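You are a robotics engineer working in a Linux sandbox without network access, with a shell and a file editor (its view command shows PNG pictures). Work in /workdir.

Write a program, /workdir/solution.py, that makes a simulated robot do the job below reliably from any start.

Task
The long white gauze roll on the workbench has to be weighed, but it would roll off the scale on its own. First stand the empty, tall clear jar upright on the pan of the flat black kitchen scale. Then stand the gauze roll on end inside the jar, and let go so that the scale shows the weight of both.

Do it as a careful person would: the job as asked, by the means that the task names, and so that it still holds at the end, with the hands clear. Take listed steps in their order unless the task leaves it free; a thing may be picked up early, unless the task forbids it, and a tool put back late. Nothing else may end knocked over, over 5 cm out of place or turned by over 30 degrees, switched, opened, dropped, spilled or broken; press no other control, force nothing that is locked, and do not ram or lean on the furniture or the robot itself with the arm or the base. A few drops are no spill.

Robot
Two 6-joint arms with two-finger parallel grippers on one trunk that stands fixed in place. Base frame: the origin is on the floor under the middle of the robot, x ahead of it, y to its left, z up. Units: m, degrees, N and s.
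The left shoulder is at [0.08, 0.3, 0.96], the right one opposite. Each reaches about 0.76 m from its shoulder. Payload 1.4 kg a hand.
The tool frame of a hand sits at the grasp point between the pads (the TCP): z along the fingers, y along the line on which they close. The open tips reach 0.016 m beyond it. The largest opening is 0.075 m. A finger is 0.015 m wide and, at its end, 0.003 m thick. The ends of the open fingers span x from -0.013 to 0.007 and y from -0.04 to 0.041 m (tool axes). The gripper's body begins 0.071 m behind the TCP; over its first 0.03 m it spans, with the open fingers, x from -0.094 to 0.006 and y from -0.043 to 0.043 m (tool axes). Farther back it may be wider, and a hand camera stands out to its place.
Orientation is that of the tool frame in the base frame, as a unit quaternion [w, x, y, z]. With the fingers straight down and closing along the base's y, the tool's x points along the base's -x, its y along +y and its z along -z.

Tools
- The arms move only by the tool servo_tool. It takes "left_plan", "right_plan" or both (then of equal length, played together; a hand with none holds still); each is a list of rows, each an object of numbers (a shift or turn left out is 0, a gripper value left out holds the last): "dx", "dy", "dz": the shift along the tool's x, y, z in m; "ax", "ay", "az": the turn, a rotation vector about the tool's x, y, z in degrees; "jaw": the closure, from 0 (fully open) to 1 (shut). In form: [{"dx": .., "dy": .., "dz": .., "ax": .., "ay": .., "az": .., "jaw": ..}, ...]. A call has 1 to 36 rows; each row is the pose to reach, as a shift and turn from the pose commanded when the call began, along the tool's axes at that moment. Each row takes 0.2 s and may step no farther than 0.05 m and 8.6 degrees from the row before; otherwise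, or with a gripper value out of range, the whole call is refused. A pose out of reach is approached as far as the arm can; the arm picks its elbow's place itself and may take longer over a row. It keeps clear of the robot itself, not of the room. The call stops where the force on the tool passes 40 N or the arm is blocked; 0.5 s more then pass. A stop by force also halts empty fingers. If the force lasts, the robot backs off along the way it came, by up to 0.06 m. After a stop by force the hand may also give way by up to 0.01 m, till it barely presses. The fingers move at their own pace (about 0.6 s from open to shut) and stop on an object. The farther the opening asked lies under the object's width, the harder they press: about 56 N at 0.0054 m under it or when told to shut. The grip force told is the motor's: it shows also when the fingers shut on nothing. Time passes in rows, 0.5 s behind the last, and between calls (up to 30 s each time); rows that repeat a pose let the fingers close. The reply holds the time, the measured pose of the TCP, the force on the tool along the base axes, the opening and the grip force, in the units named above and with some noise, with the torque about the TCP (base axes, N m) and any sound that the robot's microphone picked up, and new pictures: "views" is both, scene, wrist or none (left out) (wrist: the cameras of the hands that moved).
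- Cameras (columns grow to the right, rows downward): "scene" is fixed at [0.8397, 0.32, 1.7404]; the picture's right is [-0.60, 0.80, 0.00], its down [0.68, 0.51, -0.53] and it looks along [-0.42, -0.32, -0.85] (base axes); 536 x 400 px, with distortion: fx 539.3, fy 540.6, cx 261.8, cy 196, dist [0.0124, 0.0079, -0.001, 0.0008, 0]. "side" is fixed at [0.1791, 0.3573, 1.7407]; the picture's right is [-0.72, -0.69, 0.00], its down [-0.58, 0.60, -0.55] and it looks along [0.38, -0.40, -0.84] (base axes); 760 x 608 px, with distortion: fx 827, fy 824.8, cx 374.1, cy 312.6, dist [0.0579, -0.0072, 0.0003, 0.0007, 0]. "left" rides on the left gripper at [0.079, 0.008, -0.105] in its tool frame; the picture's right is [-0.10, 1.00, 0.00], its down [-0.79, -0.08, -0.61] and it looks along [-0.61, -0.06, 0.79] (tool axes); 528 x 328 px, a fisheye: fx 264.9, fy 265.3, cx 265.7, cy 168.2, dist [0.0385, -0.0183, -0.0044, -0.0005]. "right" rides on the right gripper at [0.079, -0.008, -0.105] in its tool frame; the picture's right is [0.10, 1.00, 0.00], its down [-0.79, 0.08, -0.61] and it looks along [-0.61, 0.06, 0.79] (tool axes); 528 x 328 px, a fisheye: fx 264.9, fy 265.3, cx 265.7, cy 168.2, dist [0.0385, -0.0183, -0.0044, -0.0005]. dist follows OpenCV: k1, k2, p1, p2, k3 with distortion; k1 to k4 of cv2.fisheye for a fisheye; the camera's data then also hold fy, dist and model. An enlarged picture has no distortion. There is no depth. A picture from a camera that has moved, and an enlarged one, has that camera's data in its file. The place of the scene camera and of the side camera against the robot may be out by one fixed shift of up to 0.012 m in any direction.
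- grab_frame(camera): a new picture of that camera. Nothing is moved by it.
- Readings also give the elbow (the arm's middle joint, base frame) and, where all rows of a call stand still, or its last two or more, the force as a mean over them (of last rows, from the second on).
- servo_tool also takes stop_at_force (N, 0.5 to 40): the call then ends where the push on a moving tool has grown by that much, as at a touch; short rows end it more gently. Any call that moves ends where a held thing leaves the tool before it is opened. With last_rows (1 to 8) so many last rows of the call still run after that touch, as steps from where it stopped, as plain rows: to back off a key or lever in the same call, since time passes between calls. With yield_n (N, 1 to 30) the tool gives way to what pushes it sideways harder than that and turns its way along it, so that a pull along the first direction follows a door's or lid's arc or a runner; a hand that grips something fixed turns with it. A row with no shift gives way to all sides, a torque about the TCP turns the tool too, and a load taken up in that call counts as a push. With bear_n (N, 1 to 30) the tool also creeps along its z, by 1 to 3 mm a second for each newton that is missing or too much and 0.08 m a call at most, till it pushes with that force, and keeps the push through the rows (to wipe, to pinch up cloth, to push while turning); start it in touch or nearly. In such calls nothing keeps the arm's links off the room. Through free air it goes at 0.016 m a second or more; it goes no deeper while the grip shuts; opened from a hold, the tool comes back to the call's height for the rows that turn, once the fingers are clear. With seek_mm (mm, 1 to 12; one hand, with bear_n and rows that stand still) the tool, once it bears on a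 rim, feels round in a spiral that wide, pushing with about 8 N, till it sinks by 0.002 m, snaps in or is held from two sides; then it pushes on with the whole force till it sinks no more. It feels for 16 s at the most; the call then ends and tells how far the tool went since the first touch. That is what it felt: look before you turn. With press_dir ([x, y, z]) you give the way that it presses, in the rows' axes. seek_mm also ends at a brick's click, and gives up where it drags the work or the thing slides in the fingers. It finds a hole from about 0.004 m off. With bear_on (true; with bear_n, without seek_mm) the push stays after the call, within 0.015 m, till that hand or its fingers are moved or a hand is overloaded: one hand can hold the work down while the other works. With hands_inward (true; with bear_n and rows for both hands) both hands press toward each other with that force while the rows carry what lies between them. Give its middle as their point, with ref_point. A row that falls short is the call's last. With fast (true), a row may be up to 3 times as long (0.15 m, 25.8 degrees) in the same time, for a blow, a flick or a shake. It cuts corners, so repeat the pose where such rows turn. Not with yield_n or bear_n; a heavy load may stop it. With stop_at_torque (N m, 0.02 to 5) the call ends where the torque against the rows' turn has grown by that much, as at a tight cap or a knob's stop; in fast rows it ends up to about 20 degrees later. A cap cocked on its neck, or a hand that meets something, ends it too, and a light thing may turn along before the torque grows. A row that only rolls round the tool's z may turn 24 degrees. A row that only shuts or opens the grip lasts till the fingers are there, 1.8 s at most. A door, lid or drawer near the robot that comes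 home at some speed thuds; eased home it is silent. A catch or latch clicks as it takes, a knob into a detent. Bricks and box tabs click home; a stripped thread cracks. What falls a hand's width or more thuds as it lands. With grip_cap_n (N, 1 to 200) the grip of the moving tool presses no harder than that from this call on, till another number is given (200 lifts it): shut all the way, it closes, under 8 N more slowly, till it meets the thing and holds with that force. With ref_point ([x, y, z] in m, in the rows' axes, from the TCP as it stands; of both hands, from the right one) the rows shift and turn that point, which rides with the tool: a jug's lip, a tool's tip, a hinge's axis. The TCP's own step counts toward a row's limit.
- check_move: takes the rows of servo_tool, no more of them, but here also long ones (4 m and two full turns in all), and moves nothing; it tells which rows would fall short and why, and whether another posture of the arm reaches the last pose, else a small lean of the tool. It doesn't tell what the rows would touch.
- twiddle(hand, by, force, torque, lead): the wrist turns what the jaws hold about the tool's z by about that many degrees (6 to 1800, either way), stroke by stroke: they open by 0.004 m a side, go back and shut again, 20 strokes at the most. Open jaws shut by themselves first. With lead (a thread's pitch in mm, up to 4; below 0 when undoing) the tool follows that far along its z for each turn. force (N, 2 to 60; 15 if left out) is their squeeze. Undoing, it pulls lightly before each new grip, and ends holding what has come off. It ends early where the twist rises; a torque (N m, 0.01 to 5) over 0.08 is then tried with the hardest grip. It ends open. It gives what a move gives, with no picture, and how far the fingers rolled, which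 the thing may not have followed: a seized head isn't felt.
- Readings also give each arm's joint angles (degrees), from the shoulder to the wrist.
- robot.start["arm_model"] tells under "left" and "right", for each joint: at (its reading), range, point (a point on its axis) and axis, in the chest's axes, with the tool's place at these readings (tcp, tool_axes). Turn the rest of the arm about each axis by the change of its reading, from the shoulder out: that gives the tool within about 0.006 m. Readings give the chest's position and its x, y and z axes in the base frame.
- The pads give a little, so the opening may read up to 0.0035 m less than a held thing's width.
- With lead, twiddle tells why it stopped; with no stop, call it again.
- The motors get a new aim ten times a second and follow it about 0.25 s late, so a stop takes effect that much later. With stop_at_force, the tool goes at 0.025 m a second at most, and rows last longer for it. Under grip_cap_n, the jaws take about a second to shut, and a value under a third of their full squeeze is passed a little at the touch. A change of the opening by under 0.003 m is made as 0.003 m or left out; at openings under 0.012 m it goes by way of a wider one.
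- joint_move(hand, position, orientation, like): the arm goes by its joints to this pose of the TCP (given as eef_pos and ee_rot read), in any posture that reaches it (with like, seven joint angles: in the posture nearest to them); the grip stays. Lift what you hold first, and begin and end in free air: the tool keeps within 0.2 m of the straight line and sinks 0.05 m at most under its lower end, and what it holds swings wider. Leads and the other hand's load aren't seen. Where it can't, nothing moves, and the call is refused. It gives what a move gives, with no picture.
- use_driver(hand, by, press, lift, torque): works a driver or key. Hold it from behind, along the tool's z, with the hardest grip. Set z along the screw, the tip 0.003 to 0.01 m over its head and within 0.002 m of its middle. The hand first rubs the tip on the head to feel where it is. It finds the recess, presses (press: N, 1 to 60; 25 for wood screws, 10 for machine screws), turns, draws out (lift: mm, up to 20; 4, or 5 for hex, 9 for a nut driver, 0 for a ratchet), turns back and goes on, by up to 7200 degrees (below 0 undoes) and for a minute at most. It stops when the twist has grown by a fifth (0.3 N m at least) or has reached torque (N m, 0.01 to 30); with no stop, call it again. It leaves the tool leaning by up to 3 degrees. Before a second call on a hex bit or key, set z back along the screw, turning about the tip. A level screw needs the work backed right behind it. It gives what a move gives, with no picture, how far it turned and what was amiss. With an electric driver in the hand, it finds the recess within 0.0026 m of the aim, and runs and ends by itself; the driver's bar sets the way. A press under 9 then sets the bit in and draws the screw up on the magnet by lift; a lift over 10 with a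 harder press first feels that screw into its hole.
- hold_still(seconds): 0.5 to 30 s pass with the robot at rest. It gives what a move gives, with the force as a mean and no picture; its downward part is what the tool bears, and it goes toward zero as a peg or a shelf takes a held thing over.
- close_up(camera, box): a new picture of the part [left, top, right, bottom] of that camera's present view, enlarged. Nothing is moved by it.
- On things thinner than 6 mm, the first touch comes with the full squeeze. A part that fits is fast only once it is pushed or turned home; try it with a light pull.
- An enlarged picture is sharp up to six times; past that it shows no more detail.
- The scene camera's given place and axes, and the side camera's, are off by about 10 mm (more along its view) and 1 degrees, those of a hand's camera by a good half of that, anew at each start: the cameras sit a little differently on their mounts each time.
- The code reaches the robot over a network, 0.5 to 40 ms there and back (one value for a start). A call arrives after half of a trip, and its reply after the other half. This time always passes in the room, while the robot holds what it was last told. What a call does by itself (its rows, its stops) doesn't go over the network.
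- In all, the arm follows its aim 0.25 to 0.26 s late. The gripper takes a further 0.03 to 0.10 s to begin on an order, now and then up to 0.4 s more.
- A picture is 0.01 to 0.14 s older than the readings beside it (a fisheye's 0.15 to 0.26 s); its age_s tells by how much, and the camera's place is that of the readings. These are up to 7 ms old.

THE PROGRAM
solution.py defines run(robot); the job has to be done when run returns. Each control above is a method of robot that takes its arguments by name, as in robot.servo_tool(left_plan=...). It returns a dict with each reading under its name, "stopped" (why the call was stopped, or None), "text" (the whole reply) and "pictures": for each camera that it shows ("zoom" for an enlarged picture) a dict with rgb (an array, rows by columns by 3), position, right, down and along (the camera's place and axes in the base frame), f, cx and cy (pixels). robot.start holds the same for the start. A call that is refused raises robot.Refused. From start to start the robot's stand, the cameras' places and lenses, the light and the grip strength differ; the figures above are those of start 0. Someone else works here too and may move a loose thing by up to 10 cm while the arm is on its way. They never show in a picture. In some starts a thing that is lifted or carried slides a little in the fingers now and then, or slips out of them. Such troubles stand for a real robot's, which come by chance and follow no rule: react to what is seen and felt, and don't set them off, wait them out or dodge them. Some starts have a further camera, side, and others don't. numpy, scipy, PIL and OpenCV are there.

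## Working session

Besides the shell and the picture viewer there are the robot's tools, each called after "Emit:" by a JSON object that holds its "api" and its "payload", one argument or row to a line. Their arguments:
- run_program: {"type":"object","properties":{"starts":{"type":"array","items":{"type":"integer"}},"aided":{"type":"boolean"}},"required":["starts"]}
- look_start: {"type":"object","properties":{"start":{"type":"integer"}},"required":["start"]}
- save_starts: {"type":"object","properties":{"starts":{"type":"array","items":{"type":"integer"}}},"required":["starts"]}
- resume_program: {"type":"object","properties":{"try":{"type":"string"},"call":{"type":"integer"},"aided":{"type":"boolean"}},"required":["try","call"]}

Start 0 reads:
clock: 0.0
left_eef_pos: [0.3935, 0.2992, 0.8907]
left_ee_rot: [-0.007, 0.006, 1.0, 0.003]
left_contact_force: [1.0, -0.6, 0.6]
left_moment: [0.02, 0.0, 0.0]
left_opening: 0.0751
left_gripper_force: 0.0
left_joint angles: [0.4, 26.4, 0.0, 92.5, 61.9, 90.4, -0.3]
left_elbow: [0.1981, 0.299, 1.1959]
right_eef_pos: [0.3968, -0.2975, 0.8841]
right_ee_rot: [-0.001, -0.003, 1.0, 0.003]
right_contact_force: [-0.1, 1.1, 0.8]
right_moment: [-0.03, -0.02, 0.01]
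right_opening: 0.0751
right_gripper_force: 0.0
right_joint angles: [0.3, 26.8, 0.0, 93.3, 59.9, 89.6, -0.1]
right_elbow: [0.199, -0.2989, 1.1959]
chest position: [-0.0002, 0.0001, 0.9599]
chest axes: [[1.0, 0.0, 0.0], [0.0, 1.0, 0.0], [0.0, 0.0, 1.0]]
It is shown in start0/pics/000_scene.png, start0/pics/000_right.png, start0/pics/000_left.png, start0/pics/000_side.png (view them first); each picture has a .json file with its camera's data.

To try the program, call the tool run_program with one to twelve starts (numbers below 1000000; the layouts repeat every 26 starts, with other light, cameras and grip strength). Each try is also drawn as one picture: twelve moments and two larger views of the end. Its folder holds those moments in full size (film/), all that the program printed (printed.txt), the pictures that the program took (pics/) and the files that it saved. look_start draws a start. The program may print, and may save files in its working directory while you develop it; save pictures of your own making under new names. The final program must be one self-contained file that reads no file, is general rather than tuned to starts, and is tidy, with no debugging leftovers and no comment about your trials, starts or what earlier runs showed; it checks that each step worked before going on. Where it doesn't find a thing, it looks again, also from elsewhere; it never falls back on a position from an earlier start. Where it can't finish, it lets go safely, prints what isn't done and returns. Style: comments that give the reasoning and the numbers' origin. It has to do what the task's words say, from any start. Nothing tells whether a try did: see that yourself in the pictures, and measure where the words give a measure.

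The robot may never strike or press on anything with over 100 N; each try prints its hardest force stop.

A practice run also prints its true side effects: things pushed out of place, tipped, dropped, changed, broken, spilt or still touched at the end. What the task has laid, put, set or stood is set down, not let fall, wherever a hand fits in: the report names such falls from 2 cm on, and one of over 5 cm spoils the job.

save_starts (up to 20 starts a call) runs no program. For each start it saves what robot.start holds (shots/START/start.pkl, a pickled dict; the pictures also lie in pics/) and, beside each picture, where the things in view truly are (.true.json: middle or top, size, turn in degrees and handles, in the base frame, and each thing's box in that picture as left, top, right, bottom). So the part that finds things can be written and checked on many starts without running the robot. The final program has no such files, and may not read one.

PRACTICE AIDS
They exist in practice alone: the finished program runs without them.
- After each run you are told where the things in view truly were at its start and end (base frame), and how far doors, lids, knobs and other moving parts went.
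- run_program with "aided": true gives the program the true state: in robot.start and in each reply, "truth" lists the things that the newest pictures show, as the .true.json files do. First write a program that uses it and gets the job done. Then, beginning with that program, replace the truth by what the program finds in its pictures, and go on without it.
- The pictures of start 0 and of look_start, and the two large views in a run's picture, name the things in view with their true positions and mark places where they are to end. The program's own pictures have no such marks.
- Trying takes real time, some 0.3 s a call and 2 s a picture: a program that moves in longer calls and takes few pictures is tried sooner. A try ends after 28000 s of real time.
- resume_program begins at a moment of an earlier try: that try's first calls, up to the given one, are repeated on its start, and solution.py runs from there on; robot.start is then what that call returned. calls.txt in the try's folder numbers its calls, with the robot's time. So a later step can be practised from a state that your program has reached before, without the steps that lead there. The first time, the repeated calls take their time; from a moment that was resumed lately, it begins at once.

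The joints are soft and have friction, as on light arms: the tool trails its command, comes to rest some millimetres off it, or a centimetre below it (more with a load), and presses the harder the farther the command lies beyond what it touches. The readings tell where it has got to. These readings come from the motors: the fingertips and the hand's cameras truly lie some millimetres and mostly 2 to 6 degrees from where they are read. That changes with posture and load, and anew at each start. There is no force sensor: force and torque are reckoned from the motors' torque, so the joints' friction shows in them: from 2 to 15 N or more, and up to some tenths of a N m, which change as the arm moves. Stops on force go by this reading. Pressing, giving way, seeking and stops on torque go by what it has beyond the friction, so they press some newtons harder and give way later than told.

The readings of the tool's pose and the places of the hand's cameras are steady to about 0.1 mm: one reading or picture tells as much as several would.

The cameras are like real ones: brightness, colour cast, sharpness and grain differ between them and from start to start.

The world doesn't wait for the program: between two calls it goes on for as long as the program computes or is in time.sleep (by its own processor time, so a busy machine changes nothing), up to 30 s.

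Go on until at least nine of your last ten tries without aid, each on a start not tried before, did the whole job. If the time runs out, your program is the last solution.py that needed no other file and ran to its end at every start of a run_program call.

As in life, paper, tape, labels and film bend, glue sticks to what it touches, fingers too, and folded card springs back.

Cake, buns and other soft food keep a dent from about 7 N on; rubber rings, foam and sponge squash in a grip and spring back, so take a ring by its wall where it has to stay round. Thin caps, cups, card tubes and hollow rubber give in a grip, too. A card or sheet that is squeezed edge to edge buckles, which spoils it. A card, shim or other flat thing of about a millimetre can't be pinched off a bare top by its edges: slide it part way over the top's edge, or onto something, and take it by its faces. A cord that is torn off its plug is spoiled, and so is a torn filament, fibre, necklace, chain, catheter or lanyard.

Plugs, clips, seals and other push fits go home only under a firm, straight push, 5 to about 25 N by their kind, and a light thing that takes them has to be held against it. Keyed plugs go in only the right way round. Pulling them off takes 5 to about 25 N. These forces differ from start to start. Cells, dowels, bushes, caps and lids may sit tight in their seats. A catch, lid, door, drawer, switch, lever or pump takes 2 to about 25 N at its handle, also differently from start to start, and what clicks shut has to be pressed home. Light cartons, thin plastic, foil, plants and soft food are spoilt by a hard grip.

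```bash
cd /workdir; ls -laR . | head -50; for f in start0/pics/*.json; do echo $f; cat $f; echo; done; nproc; free -g; python3 -c "import cv2, scipy, numpy; print(cv2.__version__, scipy.__version__, numpy.__version__)"; pip list 2>/dev/null
```

```text
.:
total 16
drwxr-xr-x  4 agent agent 4096 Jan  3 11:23 .
drwxr-xr-x 22 root  root  4096 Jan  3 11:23 ..
drwxr-xr-x  2 agent agent 4096 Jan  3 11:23 pics
drwxr-xr-x  3 agent agent 4096 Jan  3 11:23 start0

./pics:
total 8
drwxr-xr-x 2 agent agent 4096 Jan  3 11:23 .
drwxr-xr-x 4 agent agent 4096 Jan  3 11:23 ..

./start0:
total 12
drwxr-xr-x 3 agent agent 4096 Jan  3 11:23 .
drwxr-xr-x 4 agent agent 4096 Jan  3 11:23 ..
drwxr-xr-x 2 agent agent 4096 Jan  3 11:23 pics

./start0/pics:
total 1512
drwxr-xr-x 2 agent agent   4096 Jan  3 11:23 .
drwxr-xr-x 3 agent agent   4096 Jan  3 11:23 ..
-rw-r--r-- 1 agent agent    276 Jan  1  1970 000_left.json
-rw-r--r-- 1 agent agent 266903 Jan  1  1970 000_left.png
-rw-r--r-- 1 agent agent    273 Jan  1  1970 000_right.json
-rw-r--r-- 1 agent agent 267725 Jan  1  1970 000_right.png
-rw-r--r-- 1 agent agent    273 Jan  1  1970 000_scene.json
-rw-r--r-- 1 agent agent 328012 Jan  1  1970 000_scene.png
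-rw-r--r-- 1 agent agent    276 Jan  1  1970 000_side.json
-rw-r--r-- 1 agent agent 650138 Jan  1  1970 000_side.png
start0/pics/000_left.json
{"position": [0.3167, 0.3068, 0.9972], "right": [0.1086, 0.994, 0.0067], "down": [0.7932, -0.0907, 0.6022], "along": [0.5992, -0.0601, -0.7984], "f": 264.9, "cx": 265.7, "cy": 168.2, "fy": 265.3, "dist": [0.0385, -0.0183, -0.0044, -0.0005], "model": "fisheye", "age_s": 0.191}
start0/pics/000_right.json
{"position": [0.317, -0.3072, 0.9883], "right": [-0.105, 0.9944, 0.0071], "down": [0.7859, 0.0786, 0.6133], "along": [0.6093, 0.07, -0.7898], "f": 264.9, "cx": 265.7, "cy": 168.2, "fy": 265.3, "dist": [0.0385, -0.0183, -0.0044, -0.0005], "model": "fisheye", "age_s": 0.175}
start0/pics/000_scene.json
{"position": [0.8397, 0.32, 1.7404], "right": [-0.6035, 0.7974, 0.0], "down": [0.6751, 0.5109, -0.5322], "along": [-0.4244, -0.3212, -0.8466], "f": 539.3, "cx": 261.8, "cy": 196.0, "fy": 540.6, "dist": [0.0124, 0.0079, -0.001, 0.0008, 0], "model": "radial", "age_s": 0.113}
start0/pics/000_side.json
{"position": [0.1791, 0.3573, 1.7407], "right": [-0.721, -0.6929, 0.0], "down": [-0.5791, 0.6025, -0.5492], "along": [0.3805, -0.3959, -0.8357], "f": 827.0, "cx": 374.1, "cy": 312.6, "fy": 824.8, "dist": [0.0579, -0.0072, 0.0003, 0.0007, 0], "model": "radial", "age_s": 0.118}
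2
               total        used        free      shared  buff/cache   available
Mem:               3           0           3           0           0           3
Swap:              0           0           0
4.12.0 1.16.1 2.3.5
```

View /workdir/start0/pics/000_scene.png

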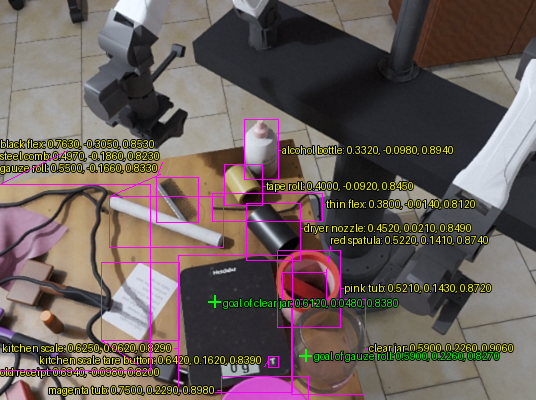

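View /workdir/start0/pics/000_side.png

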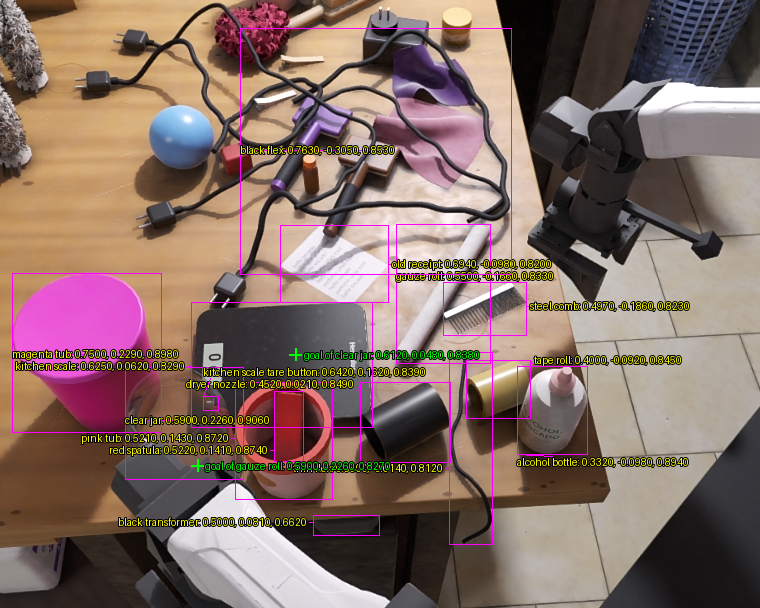

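View /workdir/start0/pics/000_left.png

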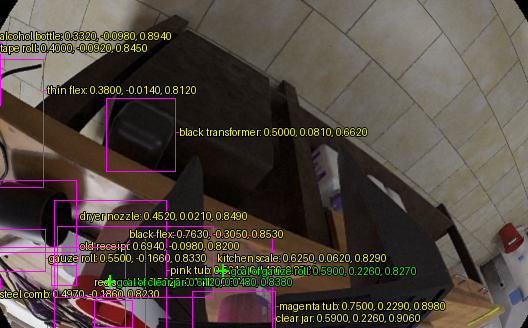

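View /workdir/start0/pics/000_right.png

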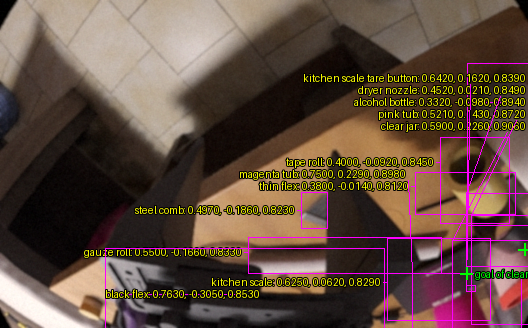

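Emit:
{"api": "save_starts", "payload": {
  "starts": [0,1,2,3,4,5,6,7,8,9,10,11,12,13,14,15,16,17,18,19]
}}

```text
shots/0: start.pkl, pics/000_scene.true.json, pics/000_right.true.json, pics/000_left.true.json, pics/000_side.true.json
shots/1: start.pkl, pics/000_scene.true.json, pics/000_right.true.json, pics/000_left.true.json, pics/000_side.true.json
shots/2: start.pkl, pics/000_scene.true.json, pics/000_right.true.json, pics/000_left.true.json, pics/000_side.true.json
shots/3: start.pkl, pics/000_scene.true.json, pics/000_right.true.json, pics/000_left.true.json, pics/000_side.true.json
shots/4: start.pkl, pics/000_scene.true.json, pics/000_right.true.json, pics/000_left.true.json, pics/000_side.true.json
shots/5: start.pkl, pics/000_scene.true.json, pics/000_right.true.json, pics/000_left.true.json, pics/000_side.true.json
shots/6: start.pkl, pics/000_scene.true.json, pics/000_right.true.json, pics/000_left.true.json, pics/000_side.true.json
shots/7: start.pkl, pics/000_scene.true.json, pics/000_right.true.json, pics/000_left.true.json, pics/000_side.true.json
shots/8: start.pkl, pics/000_scene.true.json, pics/000_right.true.json, pics/000_left.true.json, pics/000_side.true.json
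shots/9: start.pkl, pics/000_scene.true.json, pics/000_right.true.json, pics/000_left.true.json, pics/000_side.true.json
shots/10: start.pkl, pics/000_scene.true.json, pics/000_right.true.json, pics/000_left.true.json, pics/000_side.true.json
shots/11: start.pkl, pics/000_scene.true.json, pics/000_right.true.json, pics/000_left.true.json, pics/000_side.true.json
shots/12: start.pkl, pics/000_scene.true.json, pics/000_right.true.json, pics/000_left.true.json, pics/000_side.true.json
shots/13: start.pkl, pics/000_scene.true.json, pics/000_right.true.json, pics/000_left.true.json, pics/000_side.true.json
shots/14: start.pkl, pics/000_scene.true.json, pics/000_right.true.json, pics/000_left.true.json, pics/000_side.true.json
shots/15: start.pkl, pics/000_scene.true.json, pics/000_right.true.json, pics/000_left.true.json, pics/000_side.true.json
shots/16: start.pkl, pics/000_scene.true.json, pics/000_right.true.json, pics/000_left.true.json, pics/000_side.true.json
shots/17: start.pkl, pics/000_scene.true.json, pics/000_right.true.json, pics/000_left.true.json, pics/000_side.true.json
shots/18: start.pkl, pics/000_scene.true.json, pics/000_right.true.json, pics/000_left.true.json, pics/000_side.true.json
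shots/19: start.pkl, pics/000_scene.true.json, pics/000_right.true.json, pics/000_left.true.json, pics/000_side.true.json
```

Emit:
{"api": "save_starts", "payload": {
  "starts": [20,21,22,23,24,25,26,27,28,29,30,31,32,33,34,35,36,37,38,39]
}}

```text
shots/20: start.pkl, pics/000_scene.true.json, pics/000_right.true.json, pics/000_left.true.json, pics/000_side.true.json
shots/21: start.pkl, pics/000_scene.true.json, pics/000_right.true.json, pics/000_left.true.json, pics/000_side.true.json
shots/22: start.pkl, pics/000_scene.true.json, pics/000_right.true.json, pics/000_left.true.json, pics/000_side.true.json
shots/23: start.pkl, pics/000_scene.true.json, pics/000_right.true.json, pics/000_left.true.json, pics/000_side.true.json
shots/24: start.pkl, pics/000_scene.true.json, pics/000_right.true.json, pics/000_left.true.json, pics/000_side.true.json
shots/25: start.pkl, pics/000_scene.true.json, pics/000_right.true.json, pics/000_left.true.json, pics/000_side.true.json
shots/26: start.pkl, pics/000_scene.true.json, pics/000_right.true.json, pics/000_left.true.json, pics/000_side.true.json
shots/27: start.pkl, pics/000_scene.true.json, pics/000_right.true.json, pics/000_left.true.json, pics/000_side.true.json
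shots/28: start.pkl, pics/000_scene.true.json, pics/000_right.true.json, pics/000_left.true.json, pics/000_side.true.json
shots/29: start.pkl, pics/000_scene.true.json, pics/000_right.true.json, pics/000_left.true.json, pics/000_side.true.json
shots/30: start.pkl, pics/000_scene.true.json, pics/000_right.true.json, pics/000_left.true.json, pics/000_side.true.json
shots/31: start.pkl, pics/000_scene.true.json, pics/000_right.true.json, pics/000_left.true.json, pics/000_side.true.json
shots/32: start.pkl, pics/000_scene.true.json, pics/000_right.true.json, pics/000_left.true.json, pics/000_side.true.json
shots/33: start.pkl, pics/000_scene.true.json, pics/000_right.true.json, pics/000_left.true.json, pics/000_side.true.json
shots/34: start.pkl, pics/000_scene.true.json, pics/000_right.true.json, pics/000_left.true.json, pics/000_side.true.json
shots/35: start.pkl, pics/000_scene.true.json, pics/000_right.true.json, pics/000_left.true.json, pics/000_side.true.json
shots/36: start.pkl, pics/000_scene.true.json, pics/000_right.true.json, pics/000_left.true.json, pics/000_side.true.json
shots/37: start.pkl, pics/000_scene.true.json, pics/000_right.true.json, pics/000_left.true.json, pics/000_side.true.json
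shots/38: start.pkl, pics/000_scene.true.json, pics/000_right.true.json, pics/000_left.true.json, pics/000_side.true.json
shots/39: start.pkl, pics/000_scene.true.json, pics/000_right.true.json, pics/000_left.true.json, pics/000_side.true.json
```

```bash
cd /workdir; ls shots/0/pics; cat shots/0/pics/000_side.true.json | head -c 6000; echo; python3 -c "
import pickle
d=pickle.load(open('shots/0/start.pkl','rb'))
for k,v in d.items():
    if k=='pictures':
        for c,p in v.items():
            print(c,{kk:(vv if kk!='rgb' else vv.shape) for kk,vv in p.items()})
    else: print(k,':',v)
"
```

```text
000_left.json
000_left.png
000_left.true.json
000_right.json
000_right.png
000_right.true.json
000_scene.json
000_scene.png
000_scene.true.json
000_side.json
000_side.png
000_side.true.json
{"time_s": 0.0, "things": [{"name": "clear jar", "centre": [0.59, 0.226, 0.906], "size": [0.104, 0.099, 0.172], "yaw": -142.0, "tilt": 0, "foot_top_z": [0.82, 0.992], "box": [125, 367, 243, 479]}, {"name": "kitchen scale pan", "top": [0.612, 0.048, 0.838], "size": [0.146, 0.14], "yaw": 138.0}, {"name": "gauze roll", "centre": [0.55, -0.166, 0.833], "size": [0.235, 0.026, 0.026], "yaw": -75.0, "tilt": 9, "foot_top_z": [0.818, 0.848], "box": [396, 224, 490, 363]}, {"name": "steel comb", "centre": [0.497, -0.186, 0.823], "size": [0.11, 0.038, 0.006], "yaw": -107.0, "tilt": 0, "foot_top_z": [0.82, 0.826], "box": [443, 282, 526, 335]}, {"name": "pink tub", "centre": [0.521, 0.143, 0.872], "size": [0.098, 0.093, 0.104], "yaw": -142.0, "tilt": 0, "foot_top_z": [0.82, 0.924], "box": [235, 382, 332, 499]}, {"name": "red spatula", "centre": [0.522, 0.141, 0.874], "size": [0.03, 0.006, 0.122], "yaw": -142.0, "tilt": 38, "foot_top_z": [0.824, 0.923], "box": [274, 391, 303, 461]}, {"name": "tape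 roll", "centre": [0.4, -0.092, 0.845], "size": [0.063, 0.052, 0.049], "yaw": -113.0, "tilt": 0, "foot_top_z": [0.82, 0.869], "box": [466, 360, 530, 418]}, {"name": "alcohol bottle", "centre": [0.332, -0.098, 0.894], "size": [0.066, 0.066, 0.148], "yaw": -177.0, "tilt": 0, "foot_top_z": [0.82, 0.968], "box": [517, 366, 587, 454]}, {"name": "dryer nozzle", "centre": [0.452, 0.021, 0.849], "size": [0.087, 0.062, 0.059], "yaw": -106.0, "tilt": 0, "foot_top_z": [0.82, 0.879], "box": [360, 382, 450, 462]}, {"name": "kitchen scale tare button", "centre": [0.642, 0.162, 0.839], "handles": [[0.642, 0.162, 0.841]], "moves": "slides", "axis": [0.0, 0.0, -1.0], "now": -0.0, "shut_open": [0.0, 0.002], "box": [203, 396, 218, 410]}, {"name": "thin flex", "centre": [0.38, -0.014, 0.812], "corners": [[0.47, -0.116, 0.823], [0.47, -0.116, 0.823], [0.324, 0.05, 0.745], [0.308, 0.03, 0.792]], "top_z": 0.829, "box": [449, 352, 492, 544]}, {"name": "black transformer", "centre": [0.5, 0.081, 0.662], "size": [0.09, 0.11, 0.075], "yaw": -132.0, "tilt": 0, "foot_top_z": [0.625, 0.7], "box": [313, 515, 379, 535]}, {"name": "kitchen scale", "centre": [0.625, 0.062, 0.829], "size": [0.17, 0.22, 0.018], "yaw": 138.0, "tilt": 0, "foot_top_z": [0.82, 0.838], "box": [191, 302, 372, 427]}, {"name": "magenta tub", "centre": [0.75, 0.229, 0.898], "size": [0.14, 0.14, 0.155], "yaw": -132.0, "tilt": 0, "foot_top_z": [0.82, 0.975], "box": [12, 273, 161, 432]}, {"name": "old receipt", "centre": [0.694, -0.098, 0.82], "corners": [[0.759, -0.135, 0.82], [0.747, -0.045, 0.82], [0.629, -0.061, 0.82], [0.641, -0.151, 0.82]], "top_z": 0.821, "own_corners": [[0.629, -0.061, 0.82], [0.641, -0.151, 0.82], [0.759, -0.135, 0.82], [0.747, -0.045, 0.82]], "lies_open": 1.0, "box": [280, 225, 388, 302]}, {"name": "black flex",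 "centre": [0.763, -0.305, 0.853], "corners": [[0.89, -0.494, 0.877], [0.97, -0.279, 0.824], [0.77, 0.003, 0.83], [0.578, -0.328, 0.84]], "top_z": 0.899, "box": [240, 28, 511, 274]}]}
stopped : None
text : clock: 0.0
left_eef_pos: [0.3935, 0.2992, 0.8907]
left_ee_rot: [-0.007, 0.006, 1.0, 0.003]
left_contact_force: [1.0, -0.6, 0.6]
left_moment: [0.02, 0.0, 0.0]
left_opening: 0.0751
left_gripper_force: 0.0
left_joint angles: [0.4, 26.4, 0.0, 92.5, 61.9, 90.4, -0.3]
left_elbow: [0.1981, 0.299, 1.1959]
right_eef_pos: [0.3968, -0.2975, 0.8841]
right_ee_rot: [-0.001, -0.003, 1.0, 0.003]
right_contact_force: [-0.1, 1.1, 0.8]
right_moment: [-0.03, -0.02, 0.01]
right_opening: 0.0751
right_gripper_force: 0.0
right_joint angles: [0.3, 26.8, 0.0, 93.3, 59.9, 89.6, -0.1]
right_elbow: [0.199, -0.2989, 1.1959]
chest position: [-0.0002, 0.0001, 0.9599]
chest axes: [[1.0, 0.0, 0.0], [0.0, 1.0, 0.0], [0.0, 0.0, 1.0]]
clock : 0.0
left_eef_pos : [0.3935, 0.2992, 0.8907]
left_ee_rot : [-0.007, 0.006, 1.0, 0.003]
left_contact_force : [1.0, -0.6, 0.6]
left_moment : [0.02, 0.0, 0.0]
left_opening : 0.0751
left_gripper_force : 0.0
left_joint angles : [0.4, 26.4, 0.0, 92.5, 61.9, 90.4, -0.3]
left_elbow : [0.1981, 0.299, 1.1959]
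right_eef_pos : [0.3968, -0.2975, 0.8841]
right_ee_rot : [-0.001, -0.003, 1.0, 0.003]
right_contact_force : [-0.1, 1.1, 0.8]
right_moment : [-0.03, -0.02, 0.01]
right_opening : 0.0751
right_gripper_force : 0.0
right_joint angles : [0.3, 26.8, 0.0, 93.3, 59.9, 89.6, -0.1]
right_elbow : [0.199, -0.2989, 1.1959]
chest position : [-0.0002, 0.0001, 0.9599]
chest axes : [[1.0, 0.0, 0.0], [0.0, 1.0, 0.0], [0.0, 0.0, 1.0]]
scene {'position': array([0.8397, 0.32  , 1.7404]), 'right': array([-0.6035,  0.7974,  0.    ]), 'down': array([ 0.6751,  0.5109, -0.5322]), 'along': array([-0.4244, -0.3212, -0.8466]), 'f': 539.3, 'cx': 261.8, 'cy': 196.0, 'fy': 540.6, 'dist': array([ 0.0124,  0.0079, -0.001 ,  0.0008,  0.    ]), 'model': 'radial', 'age_s': 0.113, 'rgb': (400, 536, 3)}
right {'position': array([ 0.317 , -0.3072,  0.9883]), 'right': array([-0.105 ,  0.9944,  0.0071]), 'down': array([0.7859, 0.0786, 0.6133]), 'along': array([ 0.6093,  0.07  , -0.7898]), 'f': 264.9, 'cx': 265.7, 'cy': 168.2, 'fy': 265.3, 'dist': array([ 0.0385, -0.0183, -0.0044, -0.0005]), 'model': 'fisheye', 'age_s': 0.175, 'rgb': (328, 528, 3)}
left {'position': array([0.3167, 0.3068, 0.9972]), 'right': array([0.1086, 0.994 , 0.0067]), 'down': array([ 0.7932, -0.0907,  0.6022]), 'along': array([ 0.5992, -0.0601, -0.7984]), 'f': 264.9, 'cx': 265.7, 'cy': 168.2, 'fy': 265.3, 'dist': array([ 0.0385, -0.0183, -0.0044, -0.0005]), 'model': 'fisheye', 'age_s': 0.191, 'rgb': (328, 528, 3)}
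side {'position': array([0.1791, 0.3573, 1.7407]), 'right': array([-0.721 , -0.6929,  0.    ]), 'down': array([-0.5791,  0.6025, -0.5492]), 'along': array([ 0.3805, -0.3959, -0.8357]), 'f': 827.0, 'cx': 374.1, 'cy': 312.6, 'fy': 824.8, 'dist': array([ 0.0579, -0.0072,  0.0003,  0.0007,  0.    ]), 'model': 'radial', 'age_s': 0.118, 'rgb': (608, 760, 3)}
arm_model : {'left': {'at': [0.35, 26.44, 0.0, 92.48, 61.89, 90.41, -0.31], 'range': [[-148.0, 173.0], [-88.0, 118.0], [0.0, 0.0], [2.0, 175.0], [-88.0, 88.0], [2.0, 178.0], [-118.0, 118.0]], 'point': [[0.06, 0.3, -0.0409], [0.08, 0.2999, 0.0], [0.08, 0.2999, 0.0], [0.1975, 0.2991, 0.2364], [0.441, 0.2976, 0.1704], [0.4794, 0.2974, 0.0959], [0.4394, 0.2979, 0.0611]], 'axis': [[0.0, 0.0, -1.0], [0.0062, 1.0, 0.0], [0.0, 0.0, 0.0], [0.0062, 1.0, 0.0], [0.0062, 1.0, 0.0], [0.9999, -0.0062, -0.0142], [0.0141, -0.0073, 0.9999]], 'slides': [False, False, False, False, False, False, False], 'tcp': [0.3936, 0.2994, -0.0692], 'tool_axes': [[-0.9998, 0.0115, 0.0142], [0.0116, 0.9999, 0.0071], [-0.0141, 0.0073, -0.9999]]}, 'right': {'at': [0.27, 26.83, 0.0, 93.34, 59.94, 89.62, -0.13], 'range': [[-148.0, 173.0], [-88.0, 118.0], [0.0, 0.0], [2.0, 175.0], [-88.0, 88.0], [2.0, 178.0], [-118.0, 118.0]], 'point': [[0.06, -0.3, -0.0409], [0.08, -0.2999, 0.0], [0.08, -0.2999, 0.0], [0.1992, -0.2993, 0.2356], [0.4411, -0.2982, 0.1643], [0.4805, -0.298, 0.0903], [0.4409, -0.298, 0.055]], 'axis': [[0.0, 0.0, 1.0], [-0.0047, 1.0, 0.0], [0.0, 0.0, 0.0], [-0.0047, 1.0, 0.0], [-0.0047, 1.0, 0.0], [-1.0, -0.0047, 0.0018], [-0.0018, 0.0066, -1.0]], 'slides': [False, False, False, False, False, False, False], 'tcp': [0.3967, -0.2974, -0.0759], 'tool_axes': [[-1.0, -0.007, 0.0018], [-0.007, 1.0, 0.0066], [-0.0018, 0.0066, -1.0]]}}
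```

```bash
cd /workdir; cat > common.py <<'E'
import pickle, json, numpy as np, cv2, glob, os
def load(s):
    d=pickle.load(open(f'/workdir/shots/{s}/start.pkl','rb'))
    t={}
    for f in sorted(glob.glob(f'/workdir/shots/{s}/pics/*.true.json')):
        for x in json.load(open(f))['things']:
            t.setdefault(x['name'],x)
    return d,t
E
python3 -c "
from common import *
for s in range(40):
    d,t=load(s)
    j=t.get('clear jar',{});g=t.get('gauze roll',{});k=t.get('kitchen scale',{});p=t.get('kitchen scale pan',{})
    print(s,'J',j.get('centre'),j.get('size'),j.get('yaw'),'| G',g.get('centre'),g.get('size'),g.get('yaw'),g.get('tilt'),'| S',k.get('centre'),k.get('size'),k.get('yaw'),p.get('top'),p.get('size'))
print()
for s in range(40):
    d,t=load(s)
    print(s,{c:(np.round(p['position'],2).tolist(),np.round(p['along'],2).tolist(),p['rgb'].shape[:2],p['f']) for c,p in d['pictures'].items() if c in('scene','side')},d['chest position'],d['left_eef_pos'],d['right_eef_pos'])
"
```

```text
0 J [0.59, 0.226, 0.906] [0.104, 0.099, 0.172] -142.0 | G [0.55, -0.166, 0.833] [0.235, 0.026, 0.026] -75.0 9 | S [0.625, 0.062, 0.829] [0.17, 0.22, 0.018] 138.0 [0.612, 0.048, 0.838] [0.146, 0.14]
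1 J [0.582, 0.192, 0.906] [0.104, 0.099, 0.172] -140.0 | G [0.558, -0.2, 0.833] [0.235, 0.026, 0.026] -73.0 9 | S [0.623, 0.03, 0.829] [0.17, 0.22, 0.018] 140.0 [0.612, 0.016, 0.838] [0.146, 0.14]
2 J [0.533, 0.239, 0.906] [0.104, 0.099, 0.172] -140.0 | G [0.511, -0.155, 0.833] [0.235, 0.026, 0.026] -72.0 9 | S [0.575, 0.076, 0.829] [0.17, 0.22, 0.018] 140.0 [0.563, 0.062, 0.838] [0.146, 0.14]
3 J [0.59, 0.181, 0.906] [0.104, 0.099, 0.172] -147.0 | G [0.519, -0.206, 0.833] [0.235, 0.026, 0.026] -80.0 9 | S None None None [0.598, 0.002, 0.838] [0.146, 0.14]
4 J [0.596, 0.112, 0.906] [0.104, 0.099, 0.172] -149.0 | G [0.512, -0.273, 0.833] [0.235, 0.026, 0.026] -81.0 9 | S [0.611, -0.055, 0.829] [0.17, 0.22, 0.018] 131.0 [0.598, -0.067, 0.838] [0.146, 0.14]
5 J [0.549, 0.16, 0.906] [0.104, 0.099, 0.172] -142.0 | G [0.508, -0.232, 0.833] [0.235, 0.026, 0.026] -75.0 9 | S [0.583, -0.004, 0.829] [0.17, 0.22, 0.018] 138.0 [0.571, -0.018, 0.838] [0.146, 0.14]
6 J [0.599, 0.108, 0.906] [0.104, 0.099, 0.172] -149.0 | G [0.515, -0.277, 0.833] [0.235, 0.026, 0.026] -82.0 9 | S [0.614, -0.059, 0.829] [0.17, 0.22, 0.018] 131.0 [0.601, -0.071, 0.838] [0.146, 0.14]
7 J [0.549, 0.245, 0.906] [0.104, 0.099, 0.172] -139.0 | G [0.53, -0.148, 0.833] [0.235, 0.026, 0.026] -72.0 9 | S [0.592, 0.083, 0.829] [0.17, 0.22, 0.018] 141.0 [0.58, 0.069, 0.838] [0.146, 0.14]
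8 J [0.597, 0.148, 0.906] [0.104, 0.099, 0.172] -144.0 | G [0.543, -0.241, 0.833] [0.235, 0.026, 0.026] -77.0 9 | S [0.625, -0.017, 0.829] [0.17, 0.22, 0.018] 136.0 [0.613, -0.03, 0.838] [0.146, 0.14]
9 J [0.566, 0.166, 0.906] [0.104, 0.099, 0.172] -139.0 | G [0.55, -0.227, 0.833] [0.235, 0.026, 0.026] -71.0 9 | S [0.611, 0.005, 0.829] [0.17, 0.22, 0.018] 141.0 [0.599, -0.009, 0.838] [0.146, 0.14]
10 J [0.587, 0.128, 0.906] [0.104, 0.099, 0.172] -147.0 | G [0.516, -0.26, 0.833] [0.235, 0.026, 0.026] -79.0 9 | S [0.608, -0.038, 0.829] [0.17, 0.22, 0.018] 133.0 [0.595, -0.051, 0.838] [0.146, 0.14]
11 J [0.53, 0.229, 0.906] [0.104, 0.099, 0.172] -140.0 | G [0.508, -0.164, 0.833] [0.235, 0.026, 0.026] -72.0 9 | S None None None [0.56, 0.053, 0.838] [0.146, 0.14]
12 J [0.585, 0.177, 0.906] [0.104, 0.099, 0.172] -143.0 | G [0.542, -0.214, 0.833] [0.235, 0.026, 0.026] -75.0 9 | S [0.618, 0.013, 0.829] [0.17, 0.22, 0.018] 137.0 [0.606, 0.0, 0.838] [0.146, 0.14]
13 J [0.537, 0.262, 0.906] [0.104, 0.099, 0.172] -139.0 | G [0.522, -0.132, 0.833] [0.235, 0.026, 0.026] -71.0 9 | S [0.582, 0.1, 0.829] [0.17, 0.22, 0.018] 141.0 [0.57, 0.086, 0.838] [0.146, 0.14]
14 J [0.596, 0.142, 0.906] [0.104, 0.099, 0.172] -145.0 | G [0.537, -0.247, 0.833] [0.235, 0.026, 0.026] -78.0 9 | S [0.623, -0.023, 0.829] [0.17, 0.22, 0.018] 135.0 [0.61, -0.036, 0.838] [0.146, 0.14]
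15 J [0.566, 0.143, 0.906] [0.104, 0.099, 0.172] -149.0 | G [0.479, -0.241, 0.833] [0.235, 0.026, 0.026] -82.0 9 | S None None None [0.566, -0.036, 0.838] [0.146, 0.14]
16 J [0.546, 0.239, 0.906] [0.104, 0.099, 0.172] -140.0 | G [0.523, -0.154, 0.833] [0.235, 0.026, 0.026] -72.0 9 | S [0.588, 0.077, 0.829] [0.17, 0.22, 0.018] 140.0 [0.576, 0.063, 0.838] [0.146, 0.14]
17 J [0.577, 0.168, 0.906] [0.104, 0.099, 0.172] -147.0 | G [0.508, -0.219, 0.833] [0.235, 0.026, 0.026] -79.0 9 | S None None None [0.586, -0.01, 0.838] [0.146, 0.14]
18 J [0.544, 0.228, 0.906] [0.104, 0.099, 0.172] -139.0 | G [0.527, -0.166, 0.833] [0.235, 0.026, 0.026] -72.0 9 | S [0.588, 0.066, 0.829] [0.17, 0.22, 0.018] 141.0 [0.577, 0.052, 0.838] [0.146, 0.14]
19 J [0.564, 0.113, 0.906] [0.104, 0.099, 0.172] -148.0 | G [0.487, -0.273, 0.833] [0.235, 0.026, 0.026] -80.0 9 | S [0.583, -0.054, 0.829] [0.17, 0.22, 0.018] 132.0 [0.57, -0.066, 0.838] [0.146, 0.14]
20 J [0.596, 0.16, 0.906] [0.104, 0.099, 0.172] -147.0 | G [0.523, -0.227, 0.833] [0.235, 0.026, 0.026] -80.0 9 | S None None None [0.603, -0.019, 0.838] [0.146, 0.14]
21 J [0.572, 0.183, 0.906] [0.104, 0.099, 0.172] -147.0 | G [0.5, -0.204, 0.833] [0.235, 0.026, 0.026] -80.0 9 | S None None None [0.579, 0.004, 0.838] [0.146, 0.14]
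22 J [0.564, 0.218, 0.906] [0.104, 0.099, 0.172] -142.0 | G [0.524, -0.174, 0.833] [0.235, 0.026, 0.026] -75.0 9 | S [0.598, 0.054, 0.829] [0.17, 0.22, 0.018] 138.0 [0.586, 0.041, 0.838] [0.146, 0.14]
23 J [0.566, 0.178, 0.906] [0.104, 0.099, 0.172] -146.0 | G [0.499, -0.21, 0.833] [0.235, 0.026, 0.026] -79.0 9 | S [0.589, 0.012, 0.829] [0.17, 0.22, 0.018] 134.0 [0.576, 0.0, 0.838] [0.146, 0.14]
24 J [0.607, 0.216, 0.906] [0.104, 0.099, 0.172] -149.0 | G [0.523, -0.169, 0.833] [0.235, 0.026, 0.026] -81.0 9 | S [0.623, 0.049, 0.829] [0.17, 0.22, 0.018] 131.0 [0.609, 0.037, 0.838] [0.146, 0.14]
25 J [0.566, 0.195, 0.906] [0.104, 0.099, 0.172] -146.0 | G [0.502, -0.194, 0.833] [0.235, 0.026, 0.026] -78.0 9 | S [0.59, 0.029, 0.829] [0.17, 0.22, 0.018] 134.0 [0.577, 0.016, 0.838] [0.146, 0.14]
26 J [0.59, 0.226, 0.906] [0.104, 0.099, 0.172] -142.0 | G [0.55, -0.166, 0.833] [0.235, 0.026, 0.026] -75.0 9 | S [0.625, 0.062, 0.829] [0.17, 0.22, 0.018] 138.0 [0.612, 0.048, 0.838] [0.146, 0.14]
27 J [0.582, 0.192, 0.906] [0.104, 0.099, 0.172] -140.0 | G [0.558, -0.2, 0.833] [0.235, 0.026, 0.026] -73.0 9 | S [0.623, 0.03, 0.829] [0.17, 0.22, 0.018] 140.0 [0.612, 0.016, 0.838] [0.146, 0.14]
28 J [0.533, 0.239, 0.906] [0.104, 0.099, 0.172] -140.0 | G [0.511, -0.155, 0.833] [0.235, 0.026, 0.026] -72.0 9 | S [0.575, 0.076, 0.829] [0.17, 0.22, 0.018] 140.0 [0.563, 0.062, 0.838] [0.146, 0.14]
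29 J [0.59, 0.181, 0.906] [0.104, 0.099, 0.172] -147.0 | G [0.519, -0.206, 0.833] [0.235, 0.026, 0.026] -80.0 9 | S None None None [0.598, 0.002, 0.838] [0.146, 0.14]
30 J [0.596, 0.112, 0.906] [0.104, 0.099, 0.172] -149.0 | G [0.512, -0.273, 0.833] [0.235, 0.026, 0.026] -81.0 9 | S [0.611, -0.055, 0.829] [0.17, 0.22, 0.018] 131.0 [0.598, -0.067, 0.838] [0.146, 0.14]
31 J [0.549, 0.16, 0.906] [0.104, 0.099, 0.172] -142.0 | G [0.508, -0.232, 0.833] [0.235, 0.026, 0.026] -75.0 9 | S [0.583, -0.004, 0.829] [0.17, 0.22, 0.018] 138.0 [0.571, -0.018, 0.838] [0.146, 0.14]
32 J [0.599, 0.108, 0.906] [0.104, 0.099, 0.172] -149.0 | G [0.515, -0.277, 0.833] [0.235, 0.026, 0.026] -82.0 9 | S [0.614, -0.059, 0.829] [0.17, 0.22, 0.018] 131.0 [0.601, -0.071, 0.838] [0.146, 0.14]
33 J [0.549, 0.245, 0.906] [0.104, 0.099, 0.172] -139.0 | G [0.53, -0.148, 0.833] [0.235, 0.026, 0.026] -72.0 9 | S [0.592, 0.083, 0.829] [0.17, 0.22, 0.018] 141.0 [0.58, 0.069, 0.838] [0.146, 0.14]
34 J [0.597, 0.148, 0.906] [0.104, 0.099, 0.172] -144.0 | G [0.543, -0.241, 0.833] [0.235, 0.026, 0.026] -77.0 9 | S [0.625, -0.017, 0.829] [0.17, 0.22, 0.018] 136.0 [0.613, -0.03, 0.838] [0.146, 0.14]
35 J [0.566, 0.166, 0.906] [0.104, 0.099, 0.172] -139.0 | G [0.55, -0.227, 0.833] [0.235, 0.026, 0.026] -71.0 9 | S [0.611, 0.005, 0.829] [0.17, 0.22, 0.018] 141.0 [0.599, -0.009, 0.838] [0.146, 0.14]
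36 J [0.587, 0.128, 0.906] [0.104, 0.099, 0.172] -147.0 | G [0.516, -0.26, 0.833] [0.235, 0.026, 0.026] -79.0 9 | S [0.608, -0.038, 0.829] [0.17, 0.22, 0.018] 133.0 [0.595, -0.051, 0.838] [0.146, 0.14]
37 J [0.53, 0.229, 0.906] [0.104, 0.099, 0.172] -140.0 | G [0.508, -0.164, 0.833] [0.235, 0.026, 0.026] -72.0 9 | S None None None [0.56, 0.053, 0.838] [0.146, 0.14]
38 J [0.585, 0.177, 0.906] [0.104, 0.099, 0.172] -143.0 | G [0.542, -0.214, 0.833] [0.235, 0.026, 0.026] -75.0 9 | S [0.618, 0.013, 0.829] [0.17, 0.22, 0.018] 137.0 [0.606, 0.0, 0.838] [0.146, 0.14]
39 J [0.537, 0.262, 0.906] [0.104, 0.099, 0.172] -139.0 | G [0.522, -0.132, 0.833] [0.235, 0.026, 0.026] -71.0 9 | S [0.582, 0.1, 0.829] [0.17, 0.22, 0.018] 141.0 [0.57, 0.086, 0.838] [0.146, 0.14]

0 {'scene': ([0.84, 0.32, 1.74], [-0.42, -0.32, -0.85], (400, 536), 539.3), 'side': ([0.18, 0.36, 1.74], [0.38, -0.4, -0.84], (608, 760), 827.0)} [-0.0002, 0.0001, 0.9599] [0.3935, 0.2992, 0.8907] [0.3968, -0.2975, 0.8841]
1 {'scene': ([0.96, 0.08, 1.74], [-0.58, -0.11, -0.81], (400, 536), 539.3), 'side': ([0.22, 0.39, 1.74], [0.29, -0.41, -0.87], (608, 760), 742.6)} [-0.0003, -0.0001, 0.9601] [0.3982, 0.2995, 0.8852] [0.3956, -0.2993, 0.884]
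2 {'scene': ([0.57, 0.58, 1.67], [-0.21, -0.58, -0.78], (400, 536), 528.5), 'side': ([0.93, -0.33, 1.63], [-0.57, 0.41, -0.71], (608, 760), 623.1)} [0.0001, -0.0001, 0.9601] [0.3061, 0.3007, 0.885] [0.3977, -0.3023, 0.8844]
3 {'scene': ([1.07, -0.13, 1.63], [-0.73, 0.14, -0.67], (400, 536), 521.7), 'side': ([0.6, -0.62, 1.62], [-0.12, 0.69, -0.71], (608, 760), 544.9)} [0.0, -0.0002, 0.9599] [0.3942, 0.3028, 0.8908] [0.3962, -0.3009, 0.8841]
4 {'scene': ([1.11, 0.26, 2.03], [-0.52, -0.26, -0.81], (400, 536), 539.3), 'side': ([0.43, 0.46, 1.75], [0.05, -0.57, -0.82], (608, 760), 827.0)} [0.0001, 0.0, 0.96] [0.3971, 0.2977, 0.8849] [0.397, -0.3031, 0.8843]
5 {'scene': ([0.87, 0.22, 1.74], [-0.5, -0.27, -0.82], (400, 536), 539.3), 'side': ([0.2, 0.37, 1.74], [0.31, -0.48, -0.82], (608, 760), 827.0)} [-0.0001, 0.0002, 0.9601] [0.3941, 0.2992, 0.8864] [0.3978, -0.3008, 0.8844]
6 {'scene': ([0.53, 0.43, 1.76], [-0.09, -0.53, -0.84], (400, 536), 539.3), 'side': ([1.14, 0.11, 2.05], [-0.54, -0.16, -0.83], (608, 760), 827.0)} [0.0, -0.0002, 0.9598] [0.3974, 0.2998, 0.8858] [0.399, -0.3028, 0.8842]
7 {'scene': ([0.69, 0.57, 1.61], [-0.32, -0.59, -0.74], (400, 536), 527.7), 'side': ([1.05, -0.21, 1.58], [-0.7, 0.31, -0.64], (608, 760), 671.7)} [0.0001, 0.0001, 0.96] [0.3974, 0.3021, 0.8852] [0.3975, -0.303, 0.8846]
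8 {'scene': ([0.62, 0.51, 1.7], [-0.2, -0.57, -0.8], (400, 536), 539.3), 'side': ([1.03, -0.17, 1.7], [-0.66, 0.16, -0.74], (608, 760), 789.8)} [0.0001, 0.0002, 0.96] [0.3974, 0.2999, 0.8853] [0.397, -0.2994, 0.8844]
9 {'scene': ([1.08, -0.35, 1.55], [-0.7, 0.38, -0.61], (400, 536), 430.5), 'side': ([1.02, 0.41, 1.52], [-0.66, -0.5, -0.56], (608, 760), 827.0)} [-0.0, -0.0001, 0.9601] [0.393, 0.2996, 0.8901] [0.3974, -0.3004, 0.8844]
10 {'scene': ([0.7, 0.51, 1.65], [-0.31, -0.58, -0.75], (400, 536), 539.3), 'side': ([1.02, -0.29, 1.66], [-0.66, 0.28, -0.7], (608, 760), 722.9)} [-0.0002, 0.0002, 0.9601] [0.3967, 0.3, 0.8857] [0.3979, -0.2998, 0.8846]
11 {'scene': ([0.52, 0.58, 1.67], [-0.15, -0.6, -0.79], (400, 536), 538.0), 'side': ([0.78, -0.44, 1.67], [-0.41, 0.5, -0.76], (608, 760), 579.6)} [-0.0001, -0.0001, 0.9599] [0.3061, 0.2994, 0.8847] [0.3969, -0.3005, 0.8844]
12 {'scene': ([1.02, 0.34, 1.59], [-0.63, -0.41, -0.67], (400, 536), 539.3), 'side': ([0.62, -0.65, 1.59], [-0.14, 0.72, -0.68], (608, 760), 542.9)} [-0.0001, -0.0001, 0.9598] [0.3971, 0.2996, 0.8848] [0.3977, -0.3029, 0.8835]
13 {'scene': ([0.66, 0.52, 1.7], [-0.29, -0.5, -0.82], (400, 536), 504.9), 'side': ([0.9, -0.44, 1.55], [-0.54, 0.54, -0.64], (608, 760), 594.4)} [0.0, 0.0001, 0.9599] [0.3059, 0.3007, 0.885] [0.3979, -0.3009, 0.8847]
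14 {'scene': ([1.12, -0.28, 1.56], [-0.76, 0.28, -0.59], (400, 536), 482.7), 'side': ([0.9, 0.41, 1.65], [-0.49, -0.47, -0.73], (608, 760), 827.0)} [0.0001, 0.0001, 0.9601] [0.397, 0.3002, 0.8847] [0.3989, -0.3035, 0.8842]
15 {'scene': ([0.92, 0.3, 1.65], [-0.56, -0.36, -0.74], (400, 536), 539.3), 'side': ([1.34, -0.2, 1.81], [-0.77, 0.13, -0.63], (608, 760), 827.0)} [0.0001, 0.0001, 0.96] [0.3965, 0.2974, 0.8859] [0.3978, -0.2999, 0.8849]
16 {'scene': ([0.89, 0.4, 1.64], [-0.52, -0.42, -0.74], (400, 536), 539.3), 'side': ([1.15, -0.73, 1.64], [-0.6, 0.61, -0.52], (608, 760), 827.0)} [-0.0, 0.0, 0.9599] [0.3932, 0.3028, 0.8937] [0.3965, -0.2999, 0.884]
17 {'scene': ([0.57, 0.53, 1.68], [-0.17, -0.58, -0.79], (400, 536), 539.3), 'side': ([0.85, -0.62, 1.5], [-0.45, 0.68, -0.58], (608, 760), 582.4)} [-0.0001, -0.0, 0.9599] [0.3986, 0.2988, 0.8877] [0.399, -0.3006, 0.8867]
18 {'scene': ([0.69, 0.56, 1.63], [-0.32, -0.58, -0.75], (400, 536), 538.2), 'side': ([1.06, -0.23, 1.58], [-0.71, 0.31, -0.64], (608, 760), 674.4)} [-0.0, 0.0001, 0.9601] [0.3944, 0.2999, 0.8913] [0.3982, -0.2988, 0.8844]
19 {'scene': ([1.15, -0.13, 1.52], [-0.84, 0.05, -0.54], (400, 536), 538.4), 'side': ([0.77, 0.58, 1.5], [-0.43, -0.71, -0.56], (608, 760), 827.0)} [0.0, 0.0001, 0.96] [0.3979, 0.3008, 0.8854] [0.3982, -0.2988, 0.8842]
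20 {'scene': ([1.0, 0.52, 1.98], [-0.44, -0.43, -0.79], (400, 536), 539.3), 'side': ([0.46, 0.51, 1.71], [0.02, -0.59, -0.8], (608, 760), 827.0)} [0.0, 0.0, 0.9601] [0.3994, 0.2992, 0.8852] [0.3973, -0.2988, 0.884]
21 {'scene': ([1.08, 0.12, 1.58], [-0.75, -0.17, -0.64], (400, 536), 539.3), 'side': ([1.32, -0.56, 1.64], [-0.72, 0.47, -0.51], (608, 760), 827.0)} [0.0002, 0.0001, 0.96] [0.3968, 0.2992, 0.8854] [0.3975, -0.3029, 0.8846]
22 {'scene': ([0.74, 0.49, 1.66], [-0.36, -0.51, -0.78], (400, 536), 523.7), 'side': ([0.97, -0.26, 1.66], [-0.59, 0.34, -0.73], (608, 760), 658.0)} [0.0001, -0.0002, 0.96] [0.3972, 0.3014, 0.885] [0.3976, -0.298, 0.8841]
23 {'scene': ([1.07, 0.16, 1.58], [-0.74, -0.22, -0.64], (400, 536), 539.3), 'side': ([0.88, -0.54, 1.54], [-0.46, 0.63, -0.63], (608, 760), 591.8)} [0.0001, 0.0001, 0.96] [0.3977, 0.2977, 0.887] [0.3993, -0.3001, 0.886]
24 {'scene': ([0.92, 0.21, 1.73], [-0.51, -0.22, -0.83], (400, 536), 539.3), 'side': ([0.28, 0.45, 1.73], [0.23, -0.46, -0.86], (608, 760), 770.1)} [-0.0001, -0.0, 0.96] [0.3977, 0.2984, 0.8856] [0.3975, -0.301, 0.8844]
25 {'scene': ([0.96, 0.12, 1.7], [-0.61, -0.15, -0.77], (400, 536), 539.3), 'side': ([0.32, 0.49, 1.7], [0.16, -0.57, -0.8], (608, 760), 827.0)} [0.0, -0.0, 0.96] [0.3966, 0.3, 0.8853] [0.3974, -0.3004, 0.8844]
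26 {'scene': ([0.95, 0.06, 1.74], [-0.59, -0.04, -0.81], (400, 536), 539.3), 'side': ([0.44, 0.47, 1.74], [0.06, -0.5, -0.86], (608, 760), 819.4)} [-0.0001, 0.0001, 0.9601] [0.3927, 0.2978, 0.8922] [0.3965, -0.3007, 0.8841]
27 {'scene': ([0.99, 0.23, 1.68], [-0.59, -0.28, -0.76], (400, 536), 539.3), 'side': ([0.45, 0.54, 1.68], [0.02, -0.61, -0.79], (608, 760), 827.0)} [-0.0001, -0.0001, 0.9599] [0.3982, 0.3013, 0.885] [0.3955, -0.2997, 0.8838]
28 {'scene': ([0.8, 0.51, 1.64], [-0.44, -0.51, -0.74], (400, 536), 539.3), 'side': ([1.02, -0.12, 1.64], [-0.69, 0.2, -0.69], (608, 760), 721.4)} [0.0001, 0.0002, 0.96] [0.3054, 0.3029, 0.8845] [0.3977, -0.3005, 0.8842]
29 {'scene': ([1.38, -0.38, 1.72], [-0.77, 0.31, -0.56], (400, 536), 539.3), 'side': ([0.95, 0.48, 1.53], [-0.58, -0.55, -0.61], (608, 760), 827.0)} [-0.0001, 0.0, 0.96] [0.3943, 0.3009, 0.8903] [0.3963, -0.3014, 0.8839]
30 {'scene': ([1.11, -0.31, 1.55], [-0.76, 0.28, -0.59], (400, 536), 498.9), 'side': ([1.18, 0.69, 1.67], [-0.6, -0.59, -0.54], (608, 760), 827.0)} [-0.0001, 0.0003, 0.9601] [0.3974, 0.2986, 0.8853] [0.397, -0.3016, 0.8844]
31 {'scene': ([0.91, 0.24, 1.7], [-0.54, -0.31, -0.78], (400, 536), 539.3), 'side': ([0.19, 0.39, 1.73], [0.28, -0.43, -0.86], (608, 760), 723.5)} [-0.0001, -0.0, 0.9598] [0.3957, 0.3029, 0.8871] [0.3976, -0.2988, 0.8846]
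32 {'scene': ([1.02, 0.37, 2.05], [-0.44, -0.34, -0.83], (400, 536), 539.3), 'side': ([0.28, 0.62, 2.05], [0.13, -0.5, -0.86], (608, 760), 827.0)} [0.0001, 0.0, 0.9599] [0.3974, 0.2998, 0.8858] [0.3992, -0.2996, 0.884]
33 {'scene': ([0.6, 0.57, 1.64], [-0.24, -0.59, -0.78], (400, 536), 511.1), 'side': ([1.16, -0.49, 1.86], [-0.59, 0.43, -0.69], (608, 760), 827.0)} [0.0001, 0.0001, 0.9599] [0.3972, 0.2995, 0.8852] [0.3974, -0.3007, 0.8845]
34 {'scene': ([0.22, 0.53, 1.64], [0.28, -0.58, -0.76], (400, 536), 461.8), 'side': ([0.96, 0.48, 1.53], [-0.56, -0.56, -0.6], (608, 760), 827.0)} [0.0, 0.0, 0.9601] [0.3976, 0.3005, 0.8849] [0.3975, -0.2992, 0.8839]
35 {'scene': ([0.8, 0.43, 1.69], [-0.4, -0.48, -0.78], (400, 536), 539.3), 'side': ([0.83, -0.57, 1.61], [-0.35, 0.63, -0.7], (608, 760), 560.2)} [-0.0001, -0.0001, 0.9601] [0.394, 0.3008, 0.8919] [0.3972, -0.3019, 0.8842]
36 {'scene': ([1.07, 0.13, 1.63], [-0.69, -0.23, -0.68], (400, 536), 539.3), 'side': ([0.27, 0.6, 1.58], [0.21, -0.67, -0.71], (608, 760), 684.6)} [0.0, -0.0001, 0.9601] [0.397, 0.2997, 0.8857] [0.398, -0.2998, 0.8847]
37 {'scene': ([0.98, -0.28, 1.62], [-0.64, 0.35, -0.68], (400, 536), 427.6), 'side': ([0.73, 0.57, 1.62], [-0.38, -0.58, -0.72], (608, 760), 827.0)} [0.0002, -0.0, 0.96] [0.3057, 0.3004, 0.885] [0.3971, -0.303, 0.8842]
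38 {'scene': ([0.81, 0.35, 1.74], [-0.4, -0.38, -0.84], (400, 536), 539.3), 'side': ([0.17, 0.61, 2.02], [0.23, -0.48, -0.85], (608, 760), 827.0)} [-0.0002, 0.0001, 0.9601] [0.3975, 0.3027, 0.8847] [0.3979, -0.2997, 0.8834]
39 {'scene': ([0.92, 0.06, 1.74], [-0.6, 0.01, -0.8], (400, 536), 539.3), 'side': ([0.42, 0.59, 1.68], [0.0, -0.6, -0.8], (608, 760), 818.7)} [0.0, -0.0, 0.96] [0.3063, 0.2994, 0.8857] [0.3979, -0.3016, 0.8847]
```

```bash
cd /workdir; python3 -c "
from common import *
os.makedirs('v',exist_ok=True)
for cam in ['scene','side']:
  for b in range(0,36,12):
    ims=[]
    for s in range(b,b+12):
        d,t=load(s)
        im=d['pictures'][cam]['rgb'][:,:,::-1].copy() if cam in d['pictures'] else np.zeros((400,500,3),np.uint8)
        im=cv2.resize(im,(500,400),interpolation=cv2.INTER_AREA)
        cv2.putText(im,str(s),(5,25),0,0.9,(0,255,0),2)
        ims.append(im)
    cv2.imwrite(f'v/{cam}{b}.jpg',np.vstack([np.hstack(ims[i:i+4]) for i in range(0,12,4)]),[1,92])
"
```

```text
(no output)
```

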